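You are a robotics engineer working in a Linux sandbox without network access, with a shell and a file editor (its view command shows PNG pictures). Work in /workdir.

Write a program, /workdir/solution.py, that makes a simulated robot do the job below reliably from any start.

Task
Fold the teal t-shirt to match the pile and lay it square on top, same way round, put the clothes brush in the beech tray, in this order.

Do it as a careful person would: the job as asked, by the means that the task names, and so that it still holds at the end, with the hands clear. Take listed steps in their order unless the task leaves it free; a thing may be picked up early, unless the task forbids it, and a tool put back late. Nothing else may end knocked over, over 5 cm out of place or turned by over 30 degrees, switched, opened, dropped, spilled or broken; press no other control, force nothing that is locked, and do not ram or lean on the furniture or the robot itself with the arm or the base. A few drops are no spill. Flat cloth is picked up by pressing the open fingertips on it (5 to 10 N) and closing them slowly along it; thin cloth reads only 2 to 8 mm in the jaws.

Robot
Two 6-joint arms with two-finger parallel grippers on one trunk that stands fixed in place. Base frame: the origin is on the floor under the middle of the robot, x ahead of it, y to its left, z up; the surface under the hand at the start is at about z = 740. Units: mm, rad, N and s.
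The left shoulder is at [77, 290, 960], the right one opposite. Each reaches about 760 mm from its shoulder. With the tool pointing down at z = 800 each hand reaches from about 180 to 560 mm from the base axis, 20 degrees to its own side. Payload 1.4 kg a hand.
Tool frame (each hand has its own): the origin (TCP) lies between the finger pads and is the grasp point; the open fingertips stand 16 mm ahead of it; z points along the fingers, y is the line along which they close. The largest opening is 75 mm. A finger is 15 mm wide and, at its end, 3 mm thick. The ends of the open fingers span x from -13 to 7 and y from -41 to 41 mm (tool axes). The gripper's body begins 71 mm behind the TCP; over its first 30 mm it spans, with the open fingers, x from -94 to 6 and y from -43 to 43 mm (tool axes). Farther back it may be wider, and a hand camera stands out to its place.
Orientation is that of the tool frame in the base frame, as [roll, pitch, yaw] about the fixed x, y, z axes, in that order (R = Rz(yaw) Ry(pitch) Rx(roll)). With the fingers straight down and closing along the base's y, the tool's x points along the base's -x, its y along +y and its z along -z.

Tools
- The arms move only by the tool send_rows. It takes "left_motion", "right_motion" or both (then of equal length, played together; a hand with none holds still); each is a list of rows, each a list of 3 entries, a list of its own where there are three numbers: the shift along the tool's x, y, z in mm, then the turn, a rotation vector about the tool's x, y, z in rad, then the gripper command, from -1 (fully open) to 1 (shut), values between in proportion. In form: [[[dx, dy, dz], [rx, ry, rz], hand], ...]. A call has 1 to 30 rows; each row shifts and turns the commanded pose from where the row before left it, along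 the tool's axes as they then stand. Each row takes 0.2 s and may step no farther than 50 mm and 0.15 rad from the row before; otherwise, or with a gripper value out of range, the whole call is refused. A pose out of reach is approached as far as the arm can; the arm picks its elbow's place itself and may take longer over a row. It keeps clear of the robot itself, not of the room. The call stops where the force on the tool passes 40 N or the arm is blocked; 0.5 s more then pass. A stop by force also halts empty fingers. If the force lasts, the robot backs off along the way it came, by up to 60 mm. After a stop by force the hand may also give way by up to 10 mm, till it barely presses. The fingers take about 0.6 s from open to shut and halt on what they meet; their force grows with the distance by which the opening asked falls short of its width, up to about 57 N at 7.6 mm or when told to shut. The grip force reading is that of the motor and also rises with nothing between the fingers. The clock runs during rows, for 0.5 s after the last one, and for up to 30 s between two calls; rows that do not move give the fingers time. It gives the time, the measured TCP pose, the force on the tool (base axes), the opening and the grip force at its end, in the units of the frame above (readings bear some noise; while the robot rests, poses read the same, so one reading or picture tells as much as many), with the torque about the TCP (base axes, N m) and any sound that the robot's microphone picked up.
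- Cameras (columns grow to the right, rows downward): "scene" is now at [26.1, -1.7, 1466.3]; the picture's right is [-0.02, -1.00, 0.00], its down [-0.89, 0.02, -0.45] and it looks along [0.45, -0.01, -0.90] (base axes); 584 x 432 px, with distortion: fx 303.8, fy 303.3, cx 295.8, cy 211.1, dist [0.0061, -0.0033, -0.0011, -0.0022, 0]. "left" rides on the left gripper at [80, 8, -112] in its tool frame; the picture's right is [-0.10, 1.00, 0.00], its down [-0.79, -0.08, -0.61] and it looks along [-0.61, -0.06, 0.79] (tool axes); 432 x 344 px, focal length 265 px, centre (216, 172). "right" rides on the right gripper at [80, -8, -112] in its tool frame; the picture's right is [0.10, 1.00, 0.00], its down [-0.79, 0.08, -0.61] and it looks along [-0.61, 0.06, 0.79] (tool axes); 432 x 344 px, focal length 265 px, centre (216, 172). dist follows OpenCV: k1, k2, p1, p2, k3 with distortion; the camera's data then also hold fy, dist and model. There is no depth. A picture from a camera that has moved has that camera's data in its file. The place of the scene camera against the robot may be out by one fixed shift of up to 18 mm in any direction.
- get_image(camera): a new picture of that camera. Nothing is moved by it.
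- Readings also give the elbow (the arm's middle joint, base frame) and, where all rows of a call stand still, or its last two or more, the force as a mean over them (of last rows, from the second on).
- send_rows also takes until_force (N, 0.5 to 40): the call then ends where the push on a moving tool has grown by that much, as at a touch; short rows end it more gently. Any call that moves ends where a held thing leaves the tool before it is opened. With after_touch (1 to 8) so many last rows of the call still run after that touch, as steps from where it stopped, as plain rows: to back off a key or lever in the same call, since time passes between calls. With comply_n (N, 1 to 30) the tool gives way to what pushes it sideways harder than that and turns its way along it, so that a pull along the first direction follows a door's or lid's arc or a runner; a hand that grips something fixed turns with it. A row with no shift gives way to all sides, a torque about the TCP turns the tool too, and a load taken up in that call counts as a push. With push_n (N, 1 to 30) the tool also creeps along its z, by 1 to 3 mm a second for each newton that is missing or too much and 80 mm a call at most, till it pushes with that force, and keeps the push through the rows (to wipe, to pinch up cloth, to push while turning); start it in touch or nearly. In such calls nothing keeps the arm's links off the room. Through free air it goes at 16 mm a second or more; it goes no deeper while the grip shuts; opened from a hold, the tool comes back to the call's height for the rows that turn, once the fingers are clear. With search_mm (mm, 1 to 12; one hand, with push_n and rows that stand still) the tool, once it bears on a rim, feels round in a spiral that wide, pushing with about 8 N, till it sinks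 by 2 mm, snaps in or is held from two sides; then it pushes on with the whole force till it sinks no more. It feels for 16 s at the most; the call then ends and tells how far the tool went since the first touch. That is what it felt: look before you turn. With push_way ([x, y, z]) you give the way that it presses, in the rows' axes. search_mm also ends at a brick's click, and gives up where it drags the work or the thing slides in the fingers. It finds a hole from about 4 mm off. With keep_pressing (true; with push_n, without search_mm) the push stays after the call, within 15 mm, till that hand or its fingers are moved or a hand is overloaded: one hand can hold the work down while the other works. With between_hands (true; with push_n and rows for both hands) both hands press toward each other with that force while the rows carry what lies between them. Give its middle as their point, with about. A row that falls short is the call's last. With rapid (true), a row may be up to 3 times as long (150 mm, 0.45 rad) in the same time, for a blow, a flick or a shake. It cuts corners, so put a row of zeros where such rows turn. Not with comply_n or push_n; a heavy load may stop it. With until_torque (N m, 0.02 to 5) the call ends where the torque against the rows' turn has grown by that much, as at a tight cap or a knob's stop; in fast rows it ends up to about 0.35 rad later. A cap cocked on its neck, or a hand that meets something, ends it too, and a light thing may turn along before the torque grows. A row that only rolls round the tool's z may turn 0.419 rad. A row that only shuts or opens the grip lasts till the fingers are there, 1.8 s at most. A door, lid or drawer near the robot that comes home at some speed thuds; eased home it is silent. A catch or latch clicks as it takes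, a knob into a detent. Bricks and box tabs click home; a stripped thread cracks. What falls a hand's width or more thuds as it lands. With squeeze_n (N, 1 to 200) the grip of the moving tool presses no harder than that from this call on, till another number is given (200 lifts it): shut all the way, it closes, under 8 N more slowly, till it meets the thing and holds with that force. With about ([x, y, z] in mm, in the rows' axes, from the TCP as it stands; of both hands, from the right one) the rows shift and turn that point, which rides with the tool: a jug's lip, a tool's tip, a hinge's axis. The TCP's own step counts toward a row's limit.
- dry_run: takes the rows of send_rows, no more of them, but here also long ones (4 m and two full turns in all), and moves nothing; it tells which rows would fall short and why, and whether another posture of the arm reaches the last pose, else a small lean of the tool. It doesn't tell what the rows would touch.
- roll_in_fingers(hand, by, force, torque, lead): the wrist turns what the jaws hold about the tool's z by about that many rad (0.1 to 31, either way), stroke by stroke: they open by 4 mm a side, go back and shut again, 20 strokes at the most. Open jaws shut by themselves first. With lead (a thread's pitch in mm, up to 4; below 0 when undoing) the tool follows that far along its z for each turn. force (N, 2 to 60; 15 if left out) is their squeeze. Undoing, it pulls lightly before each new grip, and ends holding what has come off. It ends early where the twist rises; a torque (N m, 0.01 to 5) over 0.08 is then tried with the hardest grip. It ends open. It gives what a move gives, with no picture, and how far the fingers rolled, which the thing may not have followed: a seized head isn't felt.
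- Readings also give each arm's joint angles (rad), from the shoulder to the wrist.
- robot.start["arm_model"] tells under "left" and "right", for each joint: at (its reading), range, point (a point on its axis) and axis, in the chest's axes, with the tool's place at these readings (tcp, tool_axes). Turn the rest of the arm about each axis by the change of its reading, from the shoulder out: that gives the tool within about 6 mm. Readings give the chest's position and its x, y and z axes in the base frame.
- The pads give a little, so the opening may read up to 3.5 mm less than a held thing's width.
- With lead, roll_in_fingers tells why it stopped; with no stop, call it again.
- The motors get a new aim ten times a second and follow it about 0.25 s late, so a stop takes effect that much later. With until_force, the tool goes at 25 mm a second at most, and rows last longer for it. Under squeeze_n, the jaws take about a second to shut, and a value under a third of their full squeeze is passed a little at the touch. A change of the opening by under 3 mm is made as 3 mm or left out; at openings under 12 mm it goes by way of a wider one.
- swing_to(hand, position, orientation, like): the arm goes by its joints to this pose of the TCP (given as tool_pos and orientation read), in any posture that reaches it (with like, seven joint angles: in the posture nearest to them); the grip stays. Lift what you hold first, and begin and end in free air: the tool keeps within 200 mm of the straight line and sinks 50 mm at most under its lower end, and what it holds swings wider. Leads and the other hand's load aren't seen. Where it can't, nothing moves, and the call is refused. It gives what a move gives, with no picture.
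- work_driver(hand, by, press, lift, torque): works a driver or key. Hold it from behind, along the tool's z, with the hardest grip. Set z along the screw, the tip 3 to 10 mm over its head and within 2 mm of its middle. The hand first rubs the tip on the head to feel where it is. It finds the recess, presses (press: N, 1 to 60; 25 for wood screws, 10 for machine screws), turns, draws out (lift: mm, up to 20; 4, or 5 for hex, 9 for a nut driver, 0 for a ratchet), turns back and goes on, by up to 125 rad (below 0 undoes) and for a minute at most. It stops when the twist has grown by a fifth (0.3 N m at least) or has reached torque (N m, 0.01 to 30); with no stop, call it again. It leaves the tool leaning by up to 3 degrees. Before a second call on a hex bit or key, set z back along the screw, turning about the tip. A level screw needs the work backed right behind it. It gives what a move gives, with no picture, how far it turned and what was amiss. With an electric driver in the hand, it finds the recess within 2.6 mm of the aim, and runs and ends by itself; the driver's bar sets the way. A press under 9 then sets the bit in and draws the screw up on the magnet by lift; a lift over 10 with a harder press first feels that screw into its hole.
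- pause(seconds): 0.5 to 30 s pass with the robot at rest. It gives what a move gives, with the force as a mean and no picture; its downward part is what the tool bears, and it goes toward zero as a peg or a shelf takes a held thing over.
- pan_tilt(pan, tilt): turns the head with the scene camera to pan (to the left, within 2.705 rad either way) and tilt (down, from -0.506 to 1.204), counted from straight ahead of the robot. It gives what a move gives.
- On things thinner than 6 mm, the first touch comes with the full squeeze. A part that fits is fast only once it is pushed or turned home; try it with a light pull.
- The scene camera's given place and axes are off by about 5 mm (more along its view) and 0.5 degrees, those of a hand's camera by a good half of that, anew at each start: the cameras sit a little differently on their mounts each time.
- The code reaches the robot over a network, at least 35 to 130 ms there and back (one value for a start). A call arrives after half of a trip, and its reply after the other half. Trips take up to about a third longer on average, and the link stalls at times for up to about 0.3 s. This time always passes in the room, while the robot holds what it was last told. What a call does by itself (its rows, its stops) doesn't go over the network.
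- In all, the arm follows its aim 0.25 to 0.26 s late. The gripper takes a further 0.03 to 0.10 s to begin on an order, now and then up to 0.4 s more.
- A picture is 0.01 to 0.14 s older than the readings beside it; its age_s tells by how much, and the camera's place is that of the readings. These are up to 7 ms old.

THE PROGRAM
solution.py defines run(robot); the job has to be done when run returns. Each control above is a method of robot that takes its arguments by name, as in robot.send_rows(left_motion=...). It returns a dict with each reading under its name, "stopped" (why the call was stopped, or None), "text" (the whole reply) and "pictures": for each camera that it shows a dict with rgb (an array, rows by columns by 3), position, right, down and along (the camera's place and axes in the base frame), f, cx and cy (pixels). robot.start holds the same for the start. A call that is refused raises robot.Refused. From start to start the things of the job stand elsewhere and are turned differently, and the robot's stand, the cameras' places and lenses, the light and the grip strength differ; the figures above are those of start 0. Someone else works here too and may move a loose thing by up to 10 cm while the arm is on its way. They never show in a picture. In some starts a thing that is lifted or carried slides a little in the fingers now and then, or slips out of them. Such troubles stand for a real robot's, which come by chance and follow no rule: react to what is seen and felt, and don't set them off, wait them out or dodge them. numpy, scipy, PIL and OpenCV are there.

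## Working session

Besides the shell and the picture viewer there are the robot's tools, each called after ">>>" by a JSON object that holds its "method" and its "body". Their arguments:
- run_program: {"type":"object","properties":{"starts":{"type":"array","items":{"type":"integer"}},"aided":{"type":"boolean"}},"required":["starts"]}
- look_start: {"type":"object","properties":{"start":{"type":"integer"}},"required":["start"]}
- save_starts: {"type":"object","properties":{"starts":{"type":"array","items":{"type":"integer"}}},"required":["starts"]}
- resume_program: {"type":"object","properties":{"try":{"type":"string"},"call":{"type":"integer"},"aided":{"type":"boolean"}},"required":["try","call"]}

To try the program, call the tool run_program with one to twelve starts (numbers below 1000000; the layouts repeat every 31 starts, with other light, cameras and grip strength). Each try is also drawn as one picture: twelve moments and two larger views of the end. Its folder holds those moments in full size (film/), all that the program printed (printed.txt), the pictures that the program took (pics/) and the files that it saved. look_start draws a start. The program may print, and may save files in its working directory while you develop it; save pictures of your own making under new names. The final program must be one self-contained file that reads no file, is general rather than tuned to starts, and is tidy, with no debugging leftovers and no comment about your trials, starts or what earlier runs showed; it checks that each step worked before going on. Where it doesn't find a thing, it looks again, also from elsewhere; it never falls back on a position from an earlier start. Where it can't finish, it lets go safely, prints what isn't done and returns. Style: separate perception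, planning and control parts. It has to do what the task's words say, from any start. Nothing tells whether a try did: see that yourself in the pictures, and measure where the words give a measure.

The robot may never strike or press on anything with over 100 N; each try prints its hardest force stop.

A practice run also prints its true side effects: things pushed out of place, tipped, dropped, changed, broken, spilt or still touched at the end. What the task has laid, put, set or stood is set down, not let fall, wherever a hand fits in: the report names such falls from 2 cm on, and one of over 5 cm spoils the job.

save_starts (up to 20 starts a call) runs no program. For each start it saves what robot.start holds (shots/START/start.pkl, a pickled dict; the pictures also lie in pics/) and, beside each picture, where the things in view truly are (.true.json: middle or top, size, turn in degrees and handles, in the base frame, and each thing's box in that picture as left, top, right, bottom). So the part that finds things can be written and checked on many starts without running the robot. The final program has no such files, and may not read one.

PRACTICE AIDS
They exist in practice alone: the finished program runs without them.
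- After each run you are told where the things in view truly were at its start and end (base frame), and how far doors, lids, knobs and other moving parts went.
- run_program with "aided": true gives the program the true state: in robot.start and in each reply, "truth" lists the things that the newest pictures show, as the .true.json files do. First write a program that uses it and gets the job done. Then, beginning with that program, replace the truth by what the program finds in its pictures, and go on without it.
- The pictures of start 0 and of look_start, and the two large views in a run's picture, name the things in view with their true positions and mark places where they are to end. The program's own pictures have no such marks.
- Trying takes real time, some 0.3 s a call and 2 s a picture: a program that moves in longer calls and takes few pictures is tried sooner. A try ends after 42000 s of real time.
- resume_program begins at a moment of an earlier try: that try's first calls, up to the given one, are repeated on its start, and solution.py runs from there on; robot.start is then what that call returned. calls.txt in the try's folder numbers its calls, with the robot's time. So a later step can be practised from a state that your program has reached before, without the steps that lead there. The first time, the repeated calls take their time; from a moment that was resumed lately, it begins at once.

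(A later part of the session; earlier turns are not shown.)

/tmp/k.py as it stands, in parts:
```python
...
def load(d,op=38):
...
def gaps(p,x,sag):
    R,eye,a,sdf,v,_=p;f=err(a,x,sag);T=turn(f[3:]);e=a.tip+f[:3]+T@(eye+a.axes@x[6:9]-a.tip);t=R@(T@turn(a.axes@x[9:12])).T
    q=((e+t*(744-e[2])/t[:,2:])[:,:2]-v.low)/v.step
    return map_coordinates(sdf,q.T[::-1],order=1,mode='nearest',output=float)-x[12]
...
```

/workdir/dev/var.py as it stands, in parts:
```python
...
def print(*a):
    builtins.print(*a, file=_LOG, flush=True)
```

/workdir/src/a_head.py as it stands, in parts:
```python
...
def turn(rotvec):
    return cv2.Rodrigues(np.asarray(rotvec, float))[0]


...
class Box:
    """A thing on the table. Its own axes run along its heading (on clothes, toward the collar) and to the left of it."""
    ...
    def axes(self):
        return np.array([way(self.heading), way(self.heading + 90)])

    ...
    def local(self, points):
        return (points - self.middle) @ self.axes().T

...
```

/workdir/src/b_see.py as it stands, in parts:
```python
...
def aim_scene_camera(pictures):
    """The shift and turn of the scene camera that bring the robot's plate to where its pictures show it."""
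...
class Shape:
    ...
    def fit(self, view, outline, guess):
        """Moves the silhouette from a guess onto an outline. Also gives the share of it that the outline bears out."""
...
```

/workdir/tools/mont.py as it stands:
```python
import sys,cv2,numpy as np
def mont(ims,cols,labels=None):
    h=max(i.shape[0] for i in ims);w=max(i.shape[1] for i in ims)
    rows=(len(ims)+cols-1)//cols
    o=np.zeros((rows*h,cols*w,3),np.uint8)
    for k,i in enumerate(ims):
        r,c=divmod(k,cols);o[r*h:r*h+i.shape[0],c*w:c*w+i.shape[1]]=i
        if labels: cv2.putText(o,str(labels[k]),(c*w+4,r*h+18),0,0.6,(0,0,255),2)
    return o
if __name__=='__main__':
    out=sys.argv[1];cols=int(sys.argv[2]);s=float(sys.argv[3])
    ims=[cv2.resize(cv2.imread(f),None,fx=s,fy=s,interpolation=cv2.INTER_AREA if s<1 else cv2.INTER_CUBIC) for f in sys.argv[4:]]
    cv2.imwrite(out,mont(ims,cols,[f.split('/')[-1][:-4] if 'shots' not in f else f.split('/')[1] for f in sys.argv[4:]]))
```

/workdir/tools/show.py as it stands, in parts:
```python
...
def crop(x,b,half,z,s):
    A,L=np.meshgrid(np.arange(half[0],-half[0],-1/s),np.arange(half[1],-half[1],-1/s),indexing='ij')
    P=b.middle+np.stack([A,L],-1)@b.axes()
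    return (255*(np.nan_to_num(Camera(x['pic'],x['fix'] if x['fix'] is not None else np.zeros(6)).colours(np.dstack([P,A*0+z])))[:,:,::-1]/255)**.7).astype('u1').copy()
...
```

```bash
cd /workdir && cat /tmp/k.py; cat dev/e23.py; cat dev/log.py; cat mk.sh; ls tools runs | head -150
```

```text
import sys,pickle; sys.path.insert(0,'/workdir/tools')
from show import *
from scipy.ndimage import map_coordinates
def rays(p,op):
    rgb=cv2.GaussianBlur(p['rgb'].astype('f4'),(0,0),1)+6;r,g,b=np.moveaxis(rgb,-1,0)
    m=((g>1.4*r)&(b>.7*g)&(b<1.35*g)).astype('u1');m=cv2.morphologyEx(m,cv2.MORPH_OPEN,np.ones((3,3),'u1'))
    free=np.ones(m.shape,'u1');free[:4]=free[-4:]=0;free[:,:4]=free[:,-4:]=0;d=int((75-op)*.9)
    for P in ([(120+d,118),(165+d,118),(175+d,344),(0,344),(20+d,225)],[(265-d,118),(310-d,118),(412-d,225),(432,344),(255-d,344)],[(0,235),(432,235),(432,344),(0,344)]): cv2.fillPoly(free,[np.array(P)],0)
    grey=cv2.dilate(cv2.erode(((rgb.min(2)>.72*rgb.max(2))&(r<1.12*b+10)).astype('u1'),np.ones((5,5),'u1')),np.ones((15,15),'u1'))
    C=np.vstack([np.zeros((1,2),int)]+[c[:,0] for c in cv2.findContours(m,cv2.RETR_EXTERNAL,cv2.CHAIN_APPROX_NONE)[0]]);C=C[(free&grey)[C[:,1],C[:,0]]>0][::3]
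    return np.c_[(C-(p['cx'],p['cy']))/p['f'],np.ones(len(C))]@Camera(p).axes.T,C
def load(d,op=38):
    D=pickle.load(open(d+'/data.pkl','rb'));fix=aim_scene_camera([D[0]['pic'],D[1]['pic']])
    v=View(Camera(D[1]['pic'],fix));o=find_shirt(v,find_pile(v))
    m=cv2.fillPoly(np.zeros(v.seen.shape,'u1'),[np.round((o-v.low)/v.step).astype('i4')],1)
    sdf=cv2.GaussianBlur(cv2.distanceTransform(1-m,cv2.DIST_L2,0)-cv2.distanceTransform(m,cv2.DIST_L2,0),(0,0),1)*v.step
    P={h:[] for h in HANDS}
    for x in D[2:]:
        h=x['cam'];tip,A=x['poses'][h];P[h].append((rays(x['pic'],op)[0],np.array(x['pic']['position']),Arm(h,tip,A),sdf,v,x))
    return P
def err(a,x,sag):
    out=lambda p,q:np.cross(a.hinge,UP)@(p-q)
    q=x[:6].copy();q[1]+=sag[0]*(out(a.elbow,a.shoulder)*2+out(a.wrist,a.elbow))/600;q[2]+=sag[1]*out(a.wrist,a.elbow)/250;q[3]+=sag[2]*out(a.tip,a.cuff)/200
    return q@a.jacobian()
def gaps(p,x,sag):
    R,eye,a,sdf,v,_=p;f=err(a,x,sag);T=turn(f[3:]);e=a.tip+f[:3]+T@(eye+a.axes@x[6:9]-a.tip);t=R@(T@turn(a.axes@x[9:12])).T
    q=((e+t*(744-e[2])/t[:,2:])[:,:2]-v.low)/v.step
    return map_coordinates(sdf,q.T[::-1],order=1,mode='nearest',output=float)-x[12]
def tz(h,pose,x,sag):
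    a=Arm(h,*pose);f=err(a,x,sag);A=turn(f[3:])@a.axes
    return a.tip[2]+f[2]+min(A[2,0]*10,A[2,0]*-5)-740
doubt=np.r_[np.radians([1.2,1.5,2.5,3,2,3.5]),[2.5]*3,[.003]*3,1.5]
def fit(P,T,sag,free=False):
    x=np.zeros(16);dd=np.r_[doubt,[.03]*3]
    def res(x,s):
        g=np.concatenate([gaps(p,x,sag+free*x[13:]) for p in P])
        return np.r_[.4*np.sign(g)*np.sqrt(np.log1p((g/s)**2)),[tz(t[0],t[1],x,sag+free*x[13:])/1. for t in T],x/dd]
    for s in (20,8,3,1.5): r=least_squares(res,x,x_scale=dd,args=(s,),max_nfev=15);x=r.x
    return x
if __name__=='__main__':
  ims=[]
  for k in (4,0,12,1):
    d=f'runs/035_start{k}';P=load(d);T=pickle.load(open(d+'/touch.pkl','rb'))
    for h in HANDS:
        Th=[t for t in T if t[0]==h];z=np.zeros(3)
        x=fit(P[h],[],z,True)
        print(k,h[0],np.degrees(x[:6]),x[6:9],x[12:13],'sag',np.degrees(x[13:]),'mad',np.array([np.median(abs(gaps(p,x,x[13:]))) for p in P[h]]))
        print('    reach',[int(norm(t[1][0][:2]-arm_base(h))) for t in Th],'raw',np.array([tz(h,t[1],0*x,z) for t in Th]),'hard',np.array([t[4][0][2]-t[1][0][2] for t in Th]),'model',np.array([tz(h,t[1],x,x[13:]) for t in Th]))
        for p in P[h]*(k==4):
            im=p[5]['pic']['rgb'][:,:,::-1].copy()
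            for c,g in zip(rays(p[5]['pic'],38)[1],gaps(p,x,x[13:])): cv2.circle(im,tuple(c.tolist()),3,(0,255,255) if abs(g)<3 else (0,0,255),-1)
            ims.append(cv2.resize(im[:250],None,fx=.42,fy=.42,interpolation=cv2.INTER_AREA))
  cv2.imwrite('v/a.png',mont(ims,8))


def run(robot):
    job = Job(robot)
    c, e = job.hands, job.eyes
    job.pile = e.find("pile", find_pile)
    o = job.see_shirt(False)
    m, v = o.mean(0), e.view
    busy = cv2.dilate((v.teal | v.warm | (v.vivid > 0.35)).astype("u1"), np.ones((55, 55), "u1"))
    ext = lambda a, k: (lambda p: p + k * unit(m - p))(o[np.argmax(o @ way(a))])
    T = []
    for h in HANDS:
        s = SIDE[h]

        def see(p, dyaw, z, lean=0):
            r = heading(p - arm_base(h))
            A = wish = tool_axes(r + dyaw, lean, r)
            tip = at(p, z)
            for _ in range(6):
                d = A @ [-0.28, 0, 0.96]
                eye = tip + A @ [83, 0, -128]
                tip = tip + 0.5 * at(p - (eye + d * (743 - eye[2]) / d[2])[:2], 0)
                tip[0] = max(tip[0], 270)
                A = settle({h: tip}, {h: wish})[0][h]
            c.move(Stop({h: tip}, {h: A}, 38, pace=45))
            e.picture(h)
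        see(m, 0, 1000)
        see(ext(90 * s, 70), 75, 940)
        see(ext(90 * s, 70), -75, 940)
        see(ext(90 * s, 40), 0, 830)
        see(ext(140 * s, 40), 0, 860)
        see(ext(-90 * s, 60), 0, 900, 20)
        see(ext(-140 * s, 30), 50 * s, 830)
        P, A = fold_line_pinch(o, h)
        c.move(Stop({h: at(P[h], 805)}, A))
        e.picture(h)
        for reach in (240, 340, 440, 540, 640):
            for a in sorted(range(-40, 41, 4), key=lambda a: abs(a + 25 * s)):
                p = arm_base(h) + reach * way(a)
                if not v.sample(busy, p) and p[0] > 250 and job.pile.middle[1] < p[1] < 420:
                    P, A = {h: p}, level_axes({h: p}, {h: tool_axes(a)})
                    Z = lambda z, **k: Stop({h: at(p, z)}, A, 0, **k)
                    c.move(Z(810, pace=45), Z(765, pace=15), Z(736, pace=5, loads={h: 2 * UP}))
                    rec = [h, c.pose(h), c.sent[h], c.reply[h + "_ft_force"]]
                    c.move(Z(733, pace=4, loads={h: 6 * UP}))
                    T.append(rec + [c.pose(h), c.sent[h], c.reply[h + "_ft_force"]])
                    c.move(Z(810))
                    break
        c.park()
    if _LOG:
        pickle.dump(T, open("touch.pkl", "wb"))


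import time, builtins, os, pickle, traceback
_LOG = open("log.txt", "w") if os.getcwd() != "/workdir" else None
_T0 = time.time()
_N = [0]
DATA = []


def log(*a):
    builtins.print(*a, file=_LOG, flush=True)


def _where():
    return ">".join(f.name for f in traceback.extract_stack() if f.name in dir(Job) + ["park", "pinch", "let_go"] and f.name not in ("work", "__init__"))


def _b(b):
    return f"Box(np.array([{b.middle[0]:.0f}., {b.middle[1]:.0f}]), {b.heading:.1f}, ({b.size[0]:.0f}, {b.size[1]:.0f}))" if isinstance(b, Box) else type(b).__name__


def _send(self, poses, old=Hands.send):
    ok = old(self, poses)
    _N[0] += 1
    L = self.reply
    log(f"#{_N[0]} {_where()} t={L['time_s']} wall={time.time()-_T0:.0f}", L['stopped'] or "")
    for h in poses[0]:
        p, R = self.pose(h)
        log(f"    {h[0]} tip={p.round()} err={np.round(p-poses[-1][h][0])} rot={np.degrees(norm(rotvec_of(R @ poses[-1][h][1].T))):.0f} z={R[:,2].round(2)} y={R[:,1].round(2)} F={np.round(L[h+'_ft_force'])} op={L[h+'_opening']} gf={L[h+'_grasp_force']:.0f}")
    extra = [l for l in L["text"].split("\n") if not l.startswith(("time_s", "left_", "right_", "left joints", "right joints", "chest", "head", "stops so far"))]
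    if extra and _LOG:
        log("   TEXT", extra)
    return ok


def _leg(self, start, stop, old=Hands.leg):
    out = old(self, start, stop)
    off = {h: round(np.degrees(norm(rotvec_of(stop.axes[h].T @ self.aim[h][1])))) for h in stop.axes if h in stop.tips and stop.floor == 745 and stop.tips[h][2] < 755}
    if self.strain > 0.03 or max(off.values(), default=0) > 6:
        log("   !! strain", _where(), round(self.strain, 2), off, {h: np.round(p).tolist() for h, p in stop.tips.items()})
    return out


def _picture(self, camera):
    r = self.robot.get_image(camera=camera)
    _N[0] += 1
    T = r.get("truth", [])
    T = T if isinstance(T, list) else T.get("things", [])
    log(f"#{_N[0]} pic {camera} {_where()}")
    for t in T if camera == "scene" else []:
        if t["name"].startswith("folded") or t["name"] == "clothes brush":
            log("   truth", t["name"][:7], t["centre"], t["yaw"] + 90)
    DATA.append(dict(n=_N[0], cam=camera, tag=_where(), truth=T, fix=self.fix, pic=r["pictures"][camera], poses={h: self.hands.pose(h) for h in HANDS}))
    if _LOG:
        pickle.dump(DATA, open("data.pkl", "wb"))
    return r["pictures"][camera]


def _find(self, name, finder, fresh=True, old=Eyes.find):
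    out = old(self, name, finder, fresh)
    log("   SEEN", name, _b(out))
    return out


def _spy(name):
    old = globals()[name]

    def new(*a, **k):
        out = old(*a, **k)
        log("   NOTE", name, _b(out) if isinstance(out, Box) or out is None else np.round(out).tolist())
        return out
    globals()[name] = new


for _n in ("plan_strip", "plan_brush_rest", "measure_strip", "plan_arcs", "find_brush"):
    _spy(_n)
Hands.send, Hands.leg, Eyes.picture, Eyes.find = _send, _leg, _picture, _find
cd /workdir; cat src/[a-y]_*.py dev/log.py "$@" > solution.py; python3 -m py_compile solution.py; date
runs:
002_start1
003_start0
005_start0
005_start31
005_start62
005_start93
006_start0
006_start124
006_start155
006_start186
006_start217
006_start31
006_start62
006_start93
007_start0
007_start124
007_start155
007_start186
007_start217
007_start248
007_start279
007_start31
007_start62
007_start93
008_start0
008_start124
008_start155
008_start186
008_start217
008_start248
008_start31
008_start62
008_start93
009_start0
009_start124
009_start155
009_start31
009_start62
009_start93
010_start0
010_start124
010_start155
010_start31
010_start62
010_start93
011_start0
011_start31
012_start0
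012_start31
013_start0
013_start124
013_start155
013_start31
013_start62
013_start93
014_start0
014_start124
014_start155
014_start31
014_start62
014_start93
015_start0
015_start124
015_start155
015_start186
015_start217
015_start31
015_start62
015_start93
016_start0
016_start124
016_start155
016_start31
016_start62
016_start93
017_start0
017_start124
017_start155
017_start186
017_start217
017_start31
017_start62
017_start93
018_start0
018_start31
018_start62
018_start93
019_start0
019_start31
019_start62
020_start0
020_start124
020_start155
020_start31
020_start62
020_start93
021_start0
021_start31
021_start62
021_start93
022_start31
023_start31
024_start31
025_start0
025_start31
025_start62
025_start93
026_start0
027_start31
028_start0
028_start31
028_start62
028_start93
029_start62
030_start62
031_start0
031_start1
031_start2
031_start3
031_start4
031_start5
031_start6
031_start7
031_start8
031_start9
032_start10
032_start11
032_start12
032_start13
032_start14
032_start15
032_start16
032_start17
032_start18
032_start19
033_start4
034_start0
034_start12
034_start4
034_start7
035_start0
035_start1
035_start12
035_start4

tools:
data.py
fake.py
fake_more.py
```

```bash
cd /workdir && cat tools/fake.py tools/fake_more.py tools/show.py tools/seen.sh tools/lg.sh tools/data.py
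```

```text
"""Runs solution.py on a kinematic stand-in, to catch slips of the pen and poses out of reach."""
import sys,pickle,numpy as np,importlib.util,time
sys.path.insert(0,'/workdir/tools')
import data
from scipy.spatial.transform import Rotation as Rot
import solution as S
def margin(a): return min((516.2-a.stretch)/100,2.059-a.lift,3.054-a.bend,1.536-abs(a.nod),1.536-abs(a.sway),2.059-abs(a.roll))
class Fake:
    class Refused(Exception):pass
    def __init__(s,k):
        s.start=data.start(k);s.d=dict(s.start);s.p=data.scene(k)
    def send_rows(s,**a):
        s.d=dict(s.d);A={}
        n=len(a.get('left_motion',a.get('right_motion')))
        for h in('left','right'):
            p=np.array(s.d[h+'_tool_pos']);R=Rot.from_euler('xyz',s.d[h+'_orientation']).as_matrix()
            if h+'_motion' not in a: A[h]=[S.Arm(h,p+R@S.FINGERTIP,R)]*n;continue
            rows=a[h+'_motion'];assert len(rows)<=30
            A[h]=[]
            for d,r,g in rows:
                assert np.linalg.norm(d)<=50 and np.linalg.norm(r)<=.15 and abs(g)<=1,(d,r,g)
                p=p+R@d;R=R@Rot.from_rotvec(r).as_matrix();A[h].append(S.Arm(h,p+R@S.FINGERTIP,R))
            w=min(A[h],key=margin)
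            if margin(w)<0: print('   !! OUT OF REACH',S._where(),h,round(margin(w),2),w.tip.round(),np.round([w.stretch,w.bend,w.nod,w.sway,w.roll],2).tolist())
            w=max(A[h],key=lambda a:a.strain(700)[6:].max());b=w.strain(700)[6:].max()*120
            if b>10: print('   !! PLATE',S._where(),h,round(b),w.tip.round())
            y=min((a.spheres()[0][:,1]-a.spheres()[1]).min() for a in A[h])
            if y<s.wall+8: print('   !! WALL',S._where(),round(y-s.wall))
            s.d[h+'_tool_pos']=p;s.d[h+'_orientation']=Rot.from_matrix(R).as_euler('xyz');s.d[h+'_opening']=max(38 if 'brush' in S._where() else 3,(1-g)*37.5);s.d[h+'_grasp_force']=57*(g>.99)
        g=[l.gaps_to(r).min() for l,r in zip(A['left'],A['right'])];i=int(np.argmin(g))
        if g[i]<15: print('   !! GAP',S._where(),round(g[i]),A['left'][i].tip.round(),A['right'][i].tip.round())
        s.d['time_s']=round(s.d['time_s']+.2*n+.6,1)
        return s.d
    def get_image(s,camera): return dict(s.d,pictures={camera:s.p})
    def pan_tilt(s,**k): return s.d
    def pause(s,**k): return s.d
def outline(b):
    c=b.corners();return np.vstack([np.linspace(c[i],c[(i+1)%4],int(S.norm(c[i]-c[(i+1)%4])/1.5)) for i in range(4)])
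W={}
def hook(name,f,obj=S):
    old=getattr(obj,name);setattr(obj,name,lambda *a,**k:f(old,*a,**k))
def sb(old,self,hand,brush,goal,*a,**k):
    r=old(self,hand,brush,goal,*a,**k);W['brush']=goal
    if hand=='right': print('   tilt',round(np.degrees(np.arccos(-self.hands.aim[hand][1][2,2]))),'end')
    return r
hook('shift_brush',sb,S.Job)
hook('find_brush',lambda old,v:W.get('brush') or old(v))
hook('wrap_course',lambda old,h,s:(W.update(strip=s),old(h,s))[1])
hook('find_shirt',lambda old,v,p:outline(W['strip']) if 'strip' in W else old(v,p)+W.get('drag',0))
def pc(old,p,arcs,**k):
    q=p
    for a in arcs:q=S.arc(q,*a)
    W['pile']=q;return old(p,arcs,**k)
hook('push_course',pc)
hook('follow_pile',lambda old,v,g,*a:S.replace(W.pop("pile",g),size=S.PILE.size))
exec(open('/workdir/tools/fake_more.py').read())
if __name__=='__main__':
    for k in sys.argv[1:]:
        W.clear();r=Fake(int(k));r.wall=data.truth(int(k))['folded teal t-shirt']['centre'][1]-278;t=time.time();S.run(r);print('== end',k,r.d['time_s'],'cpu',round(time.time()-t))
"""show.py RUN what[,what] [-k starts] : rectified crops (strip, berth, laid, end) with the true boxes"""
import sys,glob,re,pickle,argparse
sys.path.insert(0,'/workdir/tools')
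from data import *
from solution import *
from mont import mont
def runs(r,k=None):
    D=[d for x in r.split(',') for d in glob.glob(f'/workdir/runs/{x}_*')]
    return [d for d in sorted(D,key=lambda d:[int(x) for x in re.findall(r'\d+',d)]) if (not k or num(d) in k) and os.path.exists(d+'/data.pkl')]
def num(d): return int(re.findall(r'\d+',d)[1])
def pick(D,what):
    S=[x for x in D if x['cam']=='scene']
    f=dict(first=('survey',-1),strip=('see_shirt',0),pushed=('fetch_pile>see_pile',0),berth=('fetch_pile',-1),laid=('fold_onto',0),tidy=('fold_onto',-1),back=('return_pile',0),end=('',-1))[what]
    S=[x for x in S if f[0] in x['tag']] or S[-1:]
    return S[f[1]]
def boxes(x): return [Box(np.array(t['centre'][:2]),t['yaw']+90,(244,215)) for t in sorted((t for t in x['truth'] if t['name'][:4]=='fold'),key=lambda t:-t['centre'][2])]
def crop(x,b,half,z,s):
    A,L=np.meshgrid(np.arange(half[0],-half[0],-1/s),np.arange(half[1],-half[1],-1/s),indexing='ij')
    P=b.middle+np.stack([A,L],-1)@b.axes()
    return (255*(np.nan_to_num(Camera(x['pic'],x['fix'] if x['fix'] is not None else np.zeros(6)).colours(np.dstack([P,A*0+z])))[:,:,::-1]/255)**.7).astype('u1').copy()
if __name__=='__main__':
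    a=argparse.ArgumentParser();a.add_argument('run');a.add_argument('t');a.add_argument('-k',type=int,nargs='*');a.add_argument('-s',type=float,default=.7);a.add_argument('-c',type=int,default=6);a=a.parse_args()
    ims=[];R=runs(a.run,a.k)
    for d in R:
        D=pickle.load(open(d+'/data.pkl','rb'));col=[]
        for w in a.t.split(','):
            x=pick(D,w);B=boxes(x)
            if w=='strip': im=crop(x,Box(np.array([424.,177]),77,0),(270,170),746,a.s)
            elif w=='first': im=crop(x,Box(np.array([460.,100]),0,0),(280,170),746,a.s)
            elif w=='berth': im=crop(x,Box(np.array([394.,47]),77,0),(400,170),746,a.s)
            else:
                if not B:
                    v=View(Camera(x['pic'],x['fix']));B=[follow_pile(v,find_pile(v),TOPPED_PILE)]
                im=crop(x,B[0],(170,170),793,a.s)
                for b,c in zip(B[:1],((0,0,255),)): cv2.polylines(im,[np.round((170-B[0].local(b.corners()))*a.s)[:,::-1].astype('i4')],True,c)
            col.append(im)
        ims.append(np.vstack(col) if len(R)>1 else mont(col,len(col)))
    cv2.imwrite('/workdir/v/a.png',mont(ims,min(a.c,len(ims)),[num(d) for d in R]))
#!/bin/sh
# seen.sh RUNDIR : what was seen, against the truth
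grep -E "pic |SEEN|NOTE|truth|!!|TEXT" $1/log.txt | grep -v ndarray | sed -e 's/Box(np.array(//; s/\.0//g; s/\.,/,/g; s/  */ /g; s/truth //; s/)//g' | awk '/^#/{printf "\n"} {printf "%s", $0}' | grep -E "${2:-.}" | cut -c1-330
#!/bin/sh
# lg.sh RUNDIR [pattern] : compact log
grep -v "truth c" $1/log.txt | sed -e 's/ y=\[[^]]*\]//; s/ gf=.*//; s/ wall=[0-9]*//; s/\. / /g; s/\.\]/]/g; s/  */ /g' | awk '/^#/{printf "\n"} {printf "%s", $0}' | grep -v ">park" | grep -E "${2:-.}" | cut -c1-260
import sys,json,glob,numpy as np
sys.path[:0]=['/workdir','/workdir/tools']
from top import load
np.set_printoptions(precision=1,suppress=True,linewidth=200)
TRAY={4:(633,-328,-79),8:(689,-242,-93),14:(708,-222,-109),16:(624,-452,-72),9:(609,-296,-89),18:(610,-385,-95),19:(623,-361,-62)}
def truth(k):
    T=[]
    for f in glob.glob(f'/workdir/shots/{k}/pics/*.true.json'):
        U=json.load(open(f));T+=U if isinstance(U,list) else U['things']
    D={t['name']+('2' if t['name'][:4]=='fold' and t['centre'][2]<760 else ''):t for t in T}
    D['tray']=TRAY.get(k) or (*D['tee tray']['top'][:2],D['tee tray']['yaw'])
    return D
def scene(k): return load(sorted(glob.glob(f'/workdir/runs/03[12]_start{k}/pics/*scene.png'))[1])

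def start(k):
    import pickle
    return pickle.load(open(f'/workdir/shots/{k}/start.pkl','rb'))
```

View /workdir/start0/pics/000_scene.png

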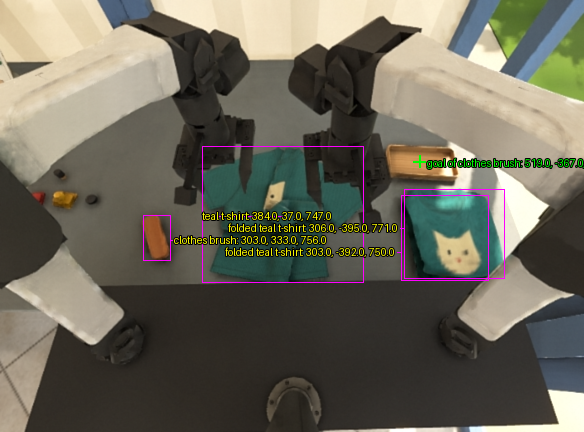

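```bash
cd /workdir && cp /tmp/k.py dev/k_cal.py && ls runs/033_start4 runs/035_start4 && sh tools/lg.sh runs/033_start4 | head -70
```

```text
runs/033_start4:
calls.txt
data.pkl
film
film.png
log.txt
pics
printed.txt
solution.py

runs/035_start4:
calls.txt
data.pkl
film
film.png
log.txt
pics
printed.txt
solution.py
touch.pkl
#1 pic scene survey truth folded [359.0, -341.0, 771.0] 0.0 truth folded [356.0, -338.0, 750.0] -2.0
#3 pic scene survey truth folded [359.0, -341.0, 771.0] 0.0 truth folded [356.0, -338.0, 750.0] -2.0 SEEN pile Box(np.array([358., -339]), -0.4, (234, 204)) SEEN tray Box(np.array([633., -326]), -79.6, (191, 102)) NOTE find_brush Box(np.array([424., 408]), 16.
#4 survey>shift_brush>grasp_brush t=6.5  l tip=[423 407 821] err=[-1 -1 -1] rot=0 z=[-0 -0.01 -1 ] F=[-4 -1 -1] op=75.1
#5 pic left survey>shift_brush>grasp_brush NOTE find_brush Box(np.array([401., 400]), 11.4, (118, 43))
#6 survey>shift_brush>grasp_brush t=7.4  l tip=[401 402 818] err=[ 0 1 -4] rot=1 z=[-0.01 -0 -1 ] F=[ 5 1 -1] op=75.1
#7 pic left survey>shift_brush>grasp_brush NOTE find_brush Box(np.array([416., 402]), 10.7, (118, 43))
#8 survey>shift_brush>grasp_brush t=11.1  l tip=[409 401 752] err=[ 0 -0 -0] rot=0 z=[ 0 -0 -1] F=[-2 0 2] op=39.7
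#9 survey>shift_brush t=11.8  l tip=[402 399 755] err=[ -7 -2 -11] rot=2 z=[-0.03 -0.01 -1 ] F=[-0 0 -2] op=39.7
#10 survey>shift_brush t=14.6  l tip=[282 528 766] err=[-3 -2 -0] rot=0 z=[-0 0 -1] F=[ 2 2 -2] op=39.7
#11 survey>shift_brush t=15.8  l tip=[282 528 754] err=[-3 -2 2] rot=0 z=[-0 0.01 -1 ] F=[-2 -4 4] op=39.7
#12 survey>shift_brush>let_go t=18.0  l tip=[284 529 822] err=[-1 -1 0] rot=0 z=[-0 0 -1] F=[-0 0 -1] op=57.7
#14 pic scene survey truth folded [359.0, -341.0, 771.0] 0.0 truth folded [356.0, -338.0, 750.0] -2.0 NOTE find_brush Box(np.array([284., 551]), 81.2, (118, 43)) SEEN brush Box(np.array([284., 551]), 81.2, (118, 43)) SEEN t-shirt ndarray
#15 fold_sides>take_cloth>pinch t=25.9  r tip=[288 165 763] err=[2 2 5] rot=1 z=[-0.03 0.02 -1 ] F=[-3 -5 1] op=37.4
#16 fold_sides>take_cloth>pinch t=29.4  r tip=[286 169 749] err=[ 3 15 25] rot=4 z=[-0.05 0.04 -1 ] F=[-2 -4 6] op=1.7
#17 fold_sides t=32.2  r tip=[328 137 788] err=[ 1 -1 -2] rot=1 z=[ 0.1 0.55 -0.83] F=[ 4 6 -1] op=1.7
#18 fold_sides>take_cloth>pinch t=35.8  l tip=[631 155 763] err=[ 2 -1 5] rot=1 z=[ 0.4 -0.01 -0.92] F=[-2 1 1] op=37.7
#19 fold_sides>take_cloth>pinch t=39.7  l tip=[632 151 747] err=[ 19 -10 30] rot=5 z=[ 0.39 -0.03 -0.92] F=[-3 0 4] op=1.7
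#20 fold_sides>carry_cloth t=46.5  l tip=[ 387 416 1154] err=[-3 -1 -1] rot=1 z=[ 0.68 -0.18 -0.71] F=[2 1 2] op=1.2 r tip=[ 278 2 1136] err=[-1 3 -4] rot=1 z=[ 0.84 -0.02 -0.54] F=[ 0 0 -0] op=2.0
#21 fold_sides>carry_cloth t=50.9  l tip=[645 353 934] err=[-4 -4 -1] rot=1 z=[ 0.54 -0.17 -0.82] F=[-3 -0 -1] op=1.2 r tip=[524 -54 904] err=[-0 3 -1] rot=1 z=[ 0.56 -0.15 -0.82] F=[-6 -4 -0] op=1.7
#22 fold_sides>carry_cloth t=55.7  l tip=[373 417 753] err=[ 0 -4 1] rot=1 z=[ 0.33 -0.1 -0.94] F=[ 1 -1 1] op=1.2 r tip=[280 2 752] err=[3 3 0] rot=1 z=[ 0.34 -0.08 -0.94] F=[1 1 1] op=1.7
#23 fold_sides>carry_cloth t=57.9  l tip=[369 420 834] err=[ 0 -2 4] rot=1 z=[ 0.02 -0 -1 ] F=[-2 -1 -0] op=30.4 r tip=[274 -0 831] err=[ 2 -1 1] rot=0 z=[ 0 -0 -1] F=[-1 -1 -1] op=30.4
#25 pic scene fetch_pile>see_shirt truth folded [359.0, -341.0, 771.0] 0.0 truth folded [356.0, -338.0, 750.0] -2.0 SEEN t-shirt ndarray NOTE measure_strip Box(np.array([425., 182]), 75.3, (489, 220)) SEEN pile Box(np.array([358., -339]), -0.5, (234, 204)) NOT
#26 fetch_pile t=66.9  r tip=[ 401 -493 751] err=[-0 -1 -0] rot=0 z=[-0 -0.25 -0.97] F=[ 0 -0 1] op=75.1
#27 fetch_pile t=68.7  r tip=[ 396 -445 745] err=[-4 -4 -3] rot=1 z=[-0.02 0.05 -1 ] F=[-1 0 0] op=75.1
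#28 fetch_pile t=70.3  r tip=[ 427 -374 753] err=[ 4 -6 1] rot=2 z=[-0.06 0.18 -0.98] F=[-1 1 2] op=75.1
#29 fetch_pile t=71.8  r tip=[ 434 -300 757] err=[14 -9 7] rot=3 z=[-0.09 0.15 -0.98] F=[ 3 -3 3] op=74.8
#30 fetch_pile t=73.0  r tip=[ 435 -304 755] err=[-2 4 10] rot=1 z=[-0.11 0.16 -0.98] F=[-4 2 5] op=74.8
#31 fetch_pile t=74.6  r tip=[ 453 -327 860] err=[-0 2 0] rot=0 z=[-0.08 0.11 -0.99] F=[-4 1 -1] op=75.1
#33 pic scene fetch_pile>see_pile truth folded [333.0, -226.0, 771.0] 38.0 truth folded [339.0, -248.0, 750.0] 31.0 SEEN pile Box(np.array([336., -232]), 37.5, (234, 204))
#34 fetch_pile t=82.9  l tip=[366 -80 751] err=[-1 -0 0] rot=1 z=[-0.06 -0.52 -0.85] F=[-1 -0 1] op=56.3 r tip=[ 303 -392 754] err=[-2 -1 5] rot=0 z=[ 0.02 0.17 -0.99] F=[ 1 -1 8] op=55.1
#35 fetch_pile t=84.8  l tip=[363 -98 748] err=[-1 15 -6] rot=3 z=[-0.08 -0.51 -0.86] F=[-2 5 1] op=56.3 r tip=[ 306 -385 755] err=[ -0 -25 10] rot=5 z=[ 0.01 0.11 -0.99] F=[ -2 -10 17] op=55.1
#36 fetch_pile t=86.4  l tip=[321 -75 750] err=[ -2 21 -12] rot=4 z=[ 0.11 -0.52 -0.85] F=[ 4 -1 -2] op=56.3 r tip=[ 320 -354 750] err=[-20 -23 10] rot=7 z=[-0.15 0.13 -0.98] F=[-4 -8 12] op=55.1
#37 fetch_pile t=88.5  l tip=[280 -61 750] err=[ -4 23 -12] rot=5 z=[ 0.25 -0.42 -0.87] F=[-0 3 -1] op=54.5 r tip=[ 351 -319 749] err=[-24 -24 11] rot=7 z=[-0.23 0.1 -0.97] F=[-3 -7 9] op=55.4
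#38 fetch_pile t=91.5  l tip=[261 -45 869] err=[ 1 -1 5] rot=1 z=[ 0.23 -0.42 -0.88] F=[ 3 -3 0] op=57.1 r tip=[ 400 -329 861] err=[-1 -1 -1] rot=1 z=[-0.09 0.14 -0.99] F=[-1 0 -1] op=55.1
#40 pic scene fetch_pile>see_pile truth folded [325.0, -188.0, 771.0] 72.0 truth folded [320.0, -195.0, 750.0] 56.0 SEEN pile Box(np.array([326., -188]), 70.3, (234, 204)) SEEN t-shirt ndarray NOTE measure_strip Box(np.array([425., 182]), 75.1, (488, 217))
#41 fold_onto_pile>take_cloth>pinch t=100.1  l tip=[348 211 769] err=[-2 1 -1] rot=0 z=[ 0.48 -0.16 -0.86] F=[ 1 -0 1] op=42.3 r tip=[530 170 774] err=[3 5 4] rot=1 z=[ 0.7 0.17 -0.7 ] F=[2 1 1] op=42.0
#42 fold_onto_pile>take_cloth>pinch t=105.1  l tip=[339 211 740] err=[ 3 -2 3] rot=1 z=[ 0.45 -0.15 -0.88] F=[ 0 0 -2] op=2.6 r tip=[536 182 771] err=[26 34 62] rot=11 z=[ 0.73 0.2 -0.66] F=[-2 -1 7] op=2.3
#43 fold_onto_pile>carry_cloth t=107.1  l tip=[342 219 767] err=[3 0 2] rot=1 z=[ 0.44 -0.22 -0.87] F=[-0 -0 -1] op=2.6 r tip=[536 178 783] err=[ 2 12 18] rot=2 z=[ 0.72 0.19 -0.67] F=[1 2 1] op=2.3 !! strain fold_onto_pile>carry_cloth 0.05 {} {'left': [196.0,
#44 fold_onto_pile>carry_cloth t=112.5  l tip=[249 -78 889] err=[ 2 1 -1] rot=0 z=[ 0.48 -0.24 -0.85] F=[ 0 4 -2] op=2.6 r tip=[ 437 -140 886] err=[-4 2 -4] rot=1 z=[ 0.68 0.13 -0.72] F=[ 2 3 -0] op=2.3
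#45 fold_onto_pile>carry_cloth t=116.8  l tip=[ 202 -248 801] err=[ 6 -1 1] rot=1 z=[-0.23 -0.29 -0.93] F=[-4 7 -1] op=2.6 r tip=[ 385 -311 799] err=[-2 5 -1] rot=1 z=[ 0.79 0.45 -0.42] F=[ 0 -0 3] op=2.3 !! strain fold_onto_pile>carry_cloth 0.04 {} {'left': [
#46 fold_onto_pile>carry_cloth t=120.5  l tip=[ 181 -223 881] err=[-2 -1 8] rot=1 z=[ 0.35 -0.23 -0.91] F=[-0 8 -0] op=32.5 r tip=[ 412 -305 872] err=[-0 -1 -1] rot=0 z=[ 0.72 0.27 -0.64] F=[ 2 -0 -1] op=31.6
#48 pic scene fold_onto_pile truth folded [325.0, -188.0, 771.0] 72.0 truth folded [320.0, -195.0, 750.0] 55.0 !! strain return_pile 0.0 {'left': 9, 'right': 0} {'left': [223.0, -68.0, 749.0], 'right': [431.0, -313.0, 748.0]}
#49 return_pile t=130.0  l tip=[223 -66 749] err=[-0 2 -0] rot=1 z=[ 0 -0.49 -0.87] F=[1 0 2] op=0.0 r tip=[ 430 -313 746] err=[-1 -0 -2] rot=0 z=[-0.2 0.07 -0.98] F=[-1 -1 2] op=0.0
#50 return_pile t=131.8  l tip=[248 -76 746] err=[-10 6 -4] rot=2 z=[ 0.1 -0.4 -0.91] F=[-3 3 1] op=0.0 r tip=[ 400 -304 745] err=[ 4 -3 -2] rot=1 z=[-0.2 0.07 -0.98] F=[ 5 -2 -1] op=0.0
#51 return_pile t=133.2  l tip=[312 -65 749] err=[-7 11 -6] rot=3 z=[ 0.13 -0.4 -0.91] F=[-4 3 1] op=0.0 r tip=[ 377 -327 743] err=[ 3 -7 -4] rot=2 z=[-0.21 0.11 -0.97] F=[ 2 -2 -2] op=0.0
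#52 return_pile t=134.6  l tip=[365 -68 750] err=[-3 9 -5] rot=2 z=[ 0.14 -0.42 -0.9 ] F=[-4 3 0] op=0.0 r tip=[ 351 -335 746] err=[ 2 -7 -4] rot=2 z=[-0.16 0.16 -0.97] F=[ 2 -2 -1] op=0.0
#53 return_pile t=135.9  l tip=[404 -76 751] err=[-0 8 -2] rot=2 z=[ 0.14 -0.42 -0.9 ] F=[-2 3 1] op=0.0 r tip=[ 313 -326 748] err=[ 1 -5 -2] rot=1 z=[-0.08 0.2 -0.98] F=[ 2 -2 1] op=0.0
#54 return_pile t=137.3  l tip=[438 -97 751] err=[2 6 2] rot=1 z=[ 0.13 -0.43 -0.89] F=[-5 5 1] op=0.0 r tip=[ 280 -309 749] err=[ 2 -4 1] rot=1 z=[-0.01 0.22 -0.98] F=[ 2 -3 1] op=0.0
#55 return_pile t=139.7  l tip=[435 -56 857] err=[ 0 2 -5] rot=1 z=[ 0.1 -0.4 -0.91] F=[ 0 -1 -2] op=0.0 r tip=[ 283 -340 859] err=[ 0 2 -1] rot=1 z=[ 0 0.22 -0.98] F=[-2 2 -2] op=0.0
#57 pic scene return_pile>see_pile truth folded [370.0, -212.0, 771.0] -13.0 truth folded [357.0, -210.0, 750.0] -7.0 SEEN pile Box(np.array([376., -201]), -11.6, (234, 204)) NOTE plan_arcs [[-70.0, 3.0], [-70.0, 8.0]]
#58 return_pile t=148.7  r tip=[403 -53 747] err=[ 0 -1 -4] rot=0 z=[-0.07 -0.31 -0.95] F=[ 2 1 -0] op=75.1
#59 return_pile t=150.7  r tip=[391 -99 749] err=[ 1 5 -4] rot=1 z=[-0.08 -0.32 -0.94] F=[-1 -1 -0] op=75.1
#60 return_pile t=151.9  r tip=[ 384 -132 749] err=[ 4 5 -4] rot=2 z=[-0.07 -0.32 -0.94] F=[1 2 0] op=75.1
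#61 return_pile t=153.1  r tip=[ 376 -165 751] err=[ 3 6 -2] rot=2 z=[-0.06 -0.32 -0.95] F=[ 2 3 -1] op=75.1
#62 return_pile t=154.4  r tip=[ 385 -142 755] err=[5 2 4] rot=1 z=[-0.03 -0.3 -0.95] F=[-2 -2 1] op=75.1
#63 return_pile t=156.0  r tip=[ 362 -165 745] err=[ 1 4 -3] rot=1 z=[-0.07 -0.33 -0.94] F=[-2 2 -0] op=75.1
#64 return_pile t=157.2  r tip=[ 350 -198 748] err=[ 1 6 -3] rot=2 z=[-0.05 -0.32 -0.95] F=[ 2 4 -2] op=75.1
#65 return_pile t=158.4  r tip=[ 340 -232 750] err=[ 0 6 -2] rot=1 z=[-0.01 -0.32 -0.95] F=[1 2 0] op=75.1
#66 return_pile t=159.6  r tip=[ 349 -212 753] err=[5 1 3] rot=1 z=[ 0.02 -0.3 -0.95] F=[-2 -2 1] op=75.1
#67 return_pile t=160.9  r tip=[ 345 -186 859] err=[ 1 1 -1] rot=0 z=[ 0 -0.31 -0.95] F=[-0 -1 -1] op=75.1
#69 pic scene return_pile>see_pile truth folded [324.0, -360.0, 771.0] -16.0 truth folded [312.0, -359.0, 750.0] -11.0 SEEN pile Box(np.array([331., -353]), -13.6, (234, 204)) NOTE find_brush Box(np.array([284., 551]), 81.1, (118, 43)) SEEN brush Box(np.array(
#70 put_brush_in_tray>shift_brush>grasp_brush t=168.2  l tip=[287 550 823] err=[ 3 -1 1] rot=1 z=[ 0.01 -0 -1 ] F=[-2 -3 -0] op=74.8
#71 pic left put_brush_in_tray>shift_brush>grasp_brush NOTE find_brush Box(np.array([279., 525]), 78.1, (118, 43))
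#72 put_brush_in_tray>shift_brush>grasp_brush t=169.1  l tip=[281 526 819] err=[ 2 2 -3] rot=1 z=[ 0 -0.01 -1 ] F=[ 2 3 -0] op=74.8
#73 pic left put_brush_in_tray>shift_brush>grasp_brush NOTE find_brush Box(np.array([281., 536]), 84.4, (118, 43))
#74 put_brush_in_tray>shift_brush>grasp_brush t=173.0  l tip=[281 528 751] err=[ 0 -3 -1] rot=0 z=[ 0 -0.01 -1 ] F=[1 0 2] op=39.4
#75 put_brush_in_tray>shift_brush t=173.8  l tip=[276 520 758] err=[-5 -7 -8] rot=2 z=[-0.02 -0.03 -1 ] F=[ 0 0 -2] op=39.4
#76 put_brush_in_tray>shift_brush t=179.0  l tip=[397 -1 766] err=[-3 -1 -1] rot=0 z=[-0.01 -0 -1 ] F=[-4 3 -1] op=39.4
#77 put_brush_in_tray>shift_brush t=180.2  l tip=[399 -2 752] err=[-1 -2 1] rot=0 z=[-0.01 -0 -1 ] F=[-0 -0 0] op=39.4
#78 put_brush_in_tray>shift_brush>let_go t=182.3  l tip=[399 -1 819] err=[-1 -1 -2] rot=1 z=[-0.01 0 -1 ] F=[ 1 -0 -2] op=57.7
```

```bash
cd /workdir && sh mk.sh && time python3 dev/k_cal.py
```

```text
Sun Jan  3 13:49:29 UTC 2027
4 l [ 0.4 -5.9  3.6 -3.8  1.4 -1. ] [-0.3  1.8 -4. ] [-2.9] sag [ 3.4 -0.6  0.4] mad [ 1.5  0.9  1.3  1.   1.2  1.8 66.6  3.1]
    reach [237, 337, 538, 635] raw [-0.5 -0.7  3.7 -1.1] hard [-0.1 -0.2 -0.6  0.1] model [4.2 3.8 4.1 1.6]
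4 r [-1.1  2.2 -1.6  5.4  0.3  1.4] [ 0.3 -1.5 -2.3] [5.1] sag [ 0.  -1.2  0.6] mad [1.1 3.1 8.6 4.  2.6 1.3 4.1 1.1]
    reach [238, 338, 538, 640] raw [-2.  -0.8  5.7 15.3] hard [-0.6 -1.1 -0.9 -1.3] model [-1.9 -3.1 -1.3 -0.2]
0 l [ 0.7 -3.3  2.5 -2.8  1.2  1.9] [ 3.1  5.7 -8.7] [2.5] sag [1.1 0.6 1.3] mad [ 1.4  1.3  1.   4.2  1.1  1.5 93.2  1.4]
    reach [236, 437, 535, 635] raw [-0.6 -0.6 -1.2 -0.6] hard [-0.2 -0.7 -0.5 -1.5] model [1.  0.9 0.7 1.6]
0 r [-0.1 -2.1  1.3 -0.4  1.5 -2. ] [-1.  -1.2 -0.9] [2.9] sag [ 1.  -0.2  1. ] mad [ 0.8  0.7  4.2  1.7  1.4  0.7 73.1  1.9]
    reach [238, 337, 535, 638] raw [-0.9 -1.6 -0.6  0.4] hard [-0.4 -0.4 -0.8 -1.3] model [2.2 1.8 1.9 1.8]
12 l [-0.5 -5.5  2.7 -4.3 -0.2 -4.6] [ 2.  -0.1  0.7] [-0.4] sag [ 2.7  1.1 -0. ] mad [ 0.9  1.9  1.5  2.5  0.7  1.3 32.   0.9]
    reach [236, 337, 537, 635] raw [ 0.2  0.2  1.4 -2.6] hard [ 0.1 -0.1 -0.3 -0.4] model [4.6 4.6 2.5 0.6]
12 r [-0.5 -1.8  0.8  0.7  1.5 -0.4] [ 0.1 -4.1 -3.9] [3.8] sag [0.7 0.8 1. ] mad [0.8 0.5 8.1 4.1 1.1 0.8 8.2 1. ]
    reach [238, 337, 436, 639] raw [-2.2 -1.9 -1.5  7.7] hard [-0.4 -0.6 -1.1 -0.3] model [1.1 1.3 1.  4.3]
1 l [-0.5 -3.2  1.9 -2.3 -2.2 -1.3] [ 3.   2.2 -4.6] [3.6] sag [1.3 0.3 0.1] mad [1.4 1.  0.8 2.1 0.7 1.9 8.4 0.7]
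    reach [238, 337, 438, 538, 635] raw [-0.8 -1.2 -0.6 -1.4 -3. ] hard [-0.2 -0.4 -0.6 -0.7 -1.6] model [2.7 2.6 2.7 2.4 2.4]
1 r [ 0.9 -3.5  0.4 -3.6 -0.6 -0.3] [ 1.9  0.5 -0.3] [-3.1] sag [ 2.8  0.3 -1.5] mad [ 1.8  1.7  1.8  3.2  2.3  0.8 10.4  1.1]
    reach [237, 335, 438, 537, 636] raw [ 0.2 -0.   1.4  3.2 -3.8] hard [ 0.1  0.1 -0.1 -1.1 -0.1] model [ 2.4  0.9 -1.8 -1.1 -3.7]
real	0m12.672s
user	0m20.541s
sys	0m0.431s
```

View /workdir/v/a.png

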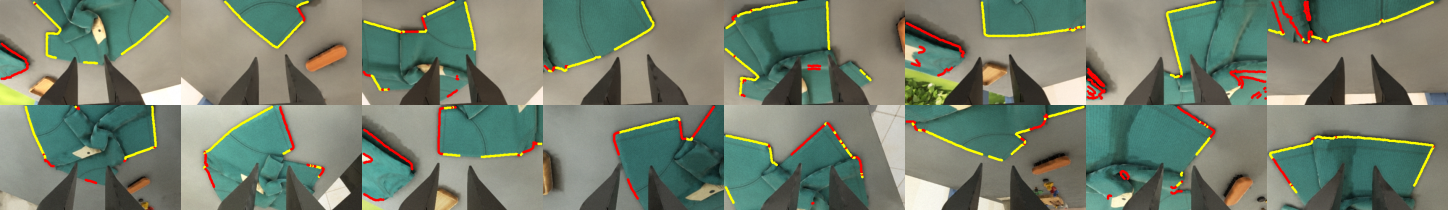

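```bash
cd /workdir && cat > /tmp/k2.py <<'E'
import sys; sys.path.insert(0,'/workdir/dev')
from k_cal import *
ims=[]
for k,h in ((4,'right'),(4,'left'),(12,'right')):
    d=f'runs/035_start{k}';P=load(d);T=[t for t in pickle.load(open(d+'/touch.pkl','rb')) if t[0]==h]
    x=fit(P[h],T,np.zeros(3),True);sag=x[13:]
    print(k,h[0],np.degrees(x[:6]),x[6:9],x[12:13],'sag',np.degrees(x[13:]),'mad',np.array([np.median(abs(gaps(p,x,x[13:]))) for p in P[h]]))
    D=pickle.load(open(d+'/data.pkl','rb'));fix=aim_scene_camera([D[0]['pic'],D[1]['pic']]);D[1]['fix']=fix
    b=Box(np.array([450.,0]),0,0);s=.8;im=crop(D[1],b,(300,380),744,s)
    for i,p in enumerate(P[h]):
        R,eye,a,sdf,v,_=p;f=err(a,x,sag);Tn=turn(f[3:]);e=a.tip+f[:3]+Tn@(eye+a.axes@x[6:9]-a.tip);t=R@(Tn@turn(a.axes@x[9:12])).T
        q=(e+t*(744-e[2])/t[:,2:])[:,:2]
        for c in ((np.array([300,380])-b.local(q))*s)[:,::-1]:
            if abs(c).max()<2000: cv2.circle(im,tuple(np.round(c).astype(int).tolist()),0,[(0,0,255),(0,255,255),(255,0,0),(255,0,255),(0,255,0),(255,255,255),(0,128,255),(0,0,0)][i],-1)
    ims.append(im)
cv2.imwrite('v/a.png',mont(ims,3))
E
python3 /tmp/k2.py
```

```text
4 r [-1.   1.3 -2.   5.5  0.5  1.4] [ 0.8 -0.3 -1.2] [5.7] sag [ 0.6 -0.7  0.3] mad [1.3 3.8 7.2 2.2 2.9 1.3 4.3 0.9]
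4 l [ 0.5 -4.9  4.6 -3.9  1.5 -0.9] [-0.5  1.7 -6.8] [-3.] sag [ 3.  -2.   0.6] mad [ 1.7  0.8  1.5  0.8  1.2  1.7 66.5  3.3]
12 r [-0.6 -1.6  0.1  0.5  1.4 -0.5] [-0.  -3.8 -5.7] [3.6] sag [0.8 1.4 0.5] mad [0.9 0.5 7.7 4.5 1.2 0.8 7.2 0.9]
```

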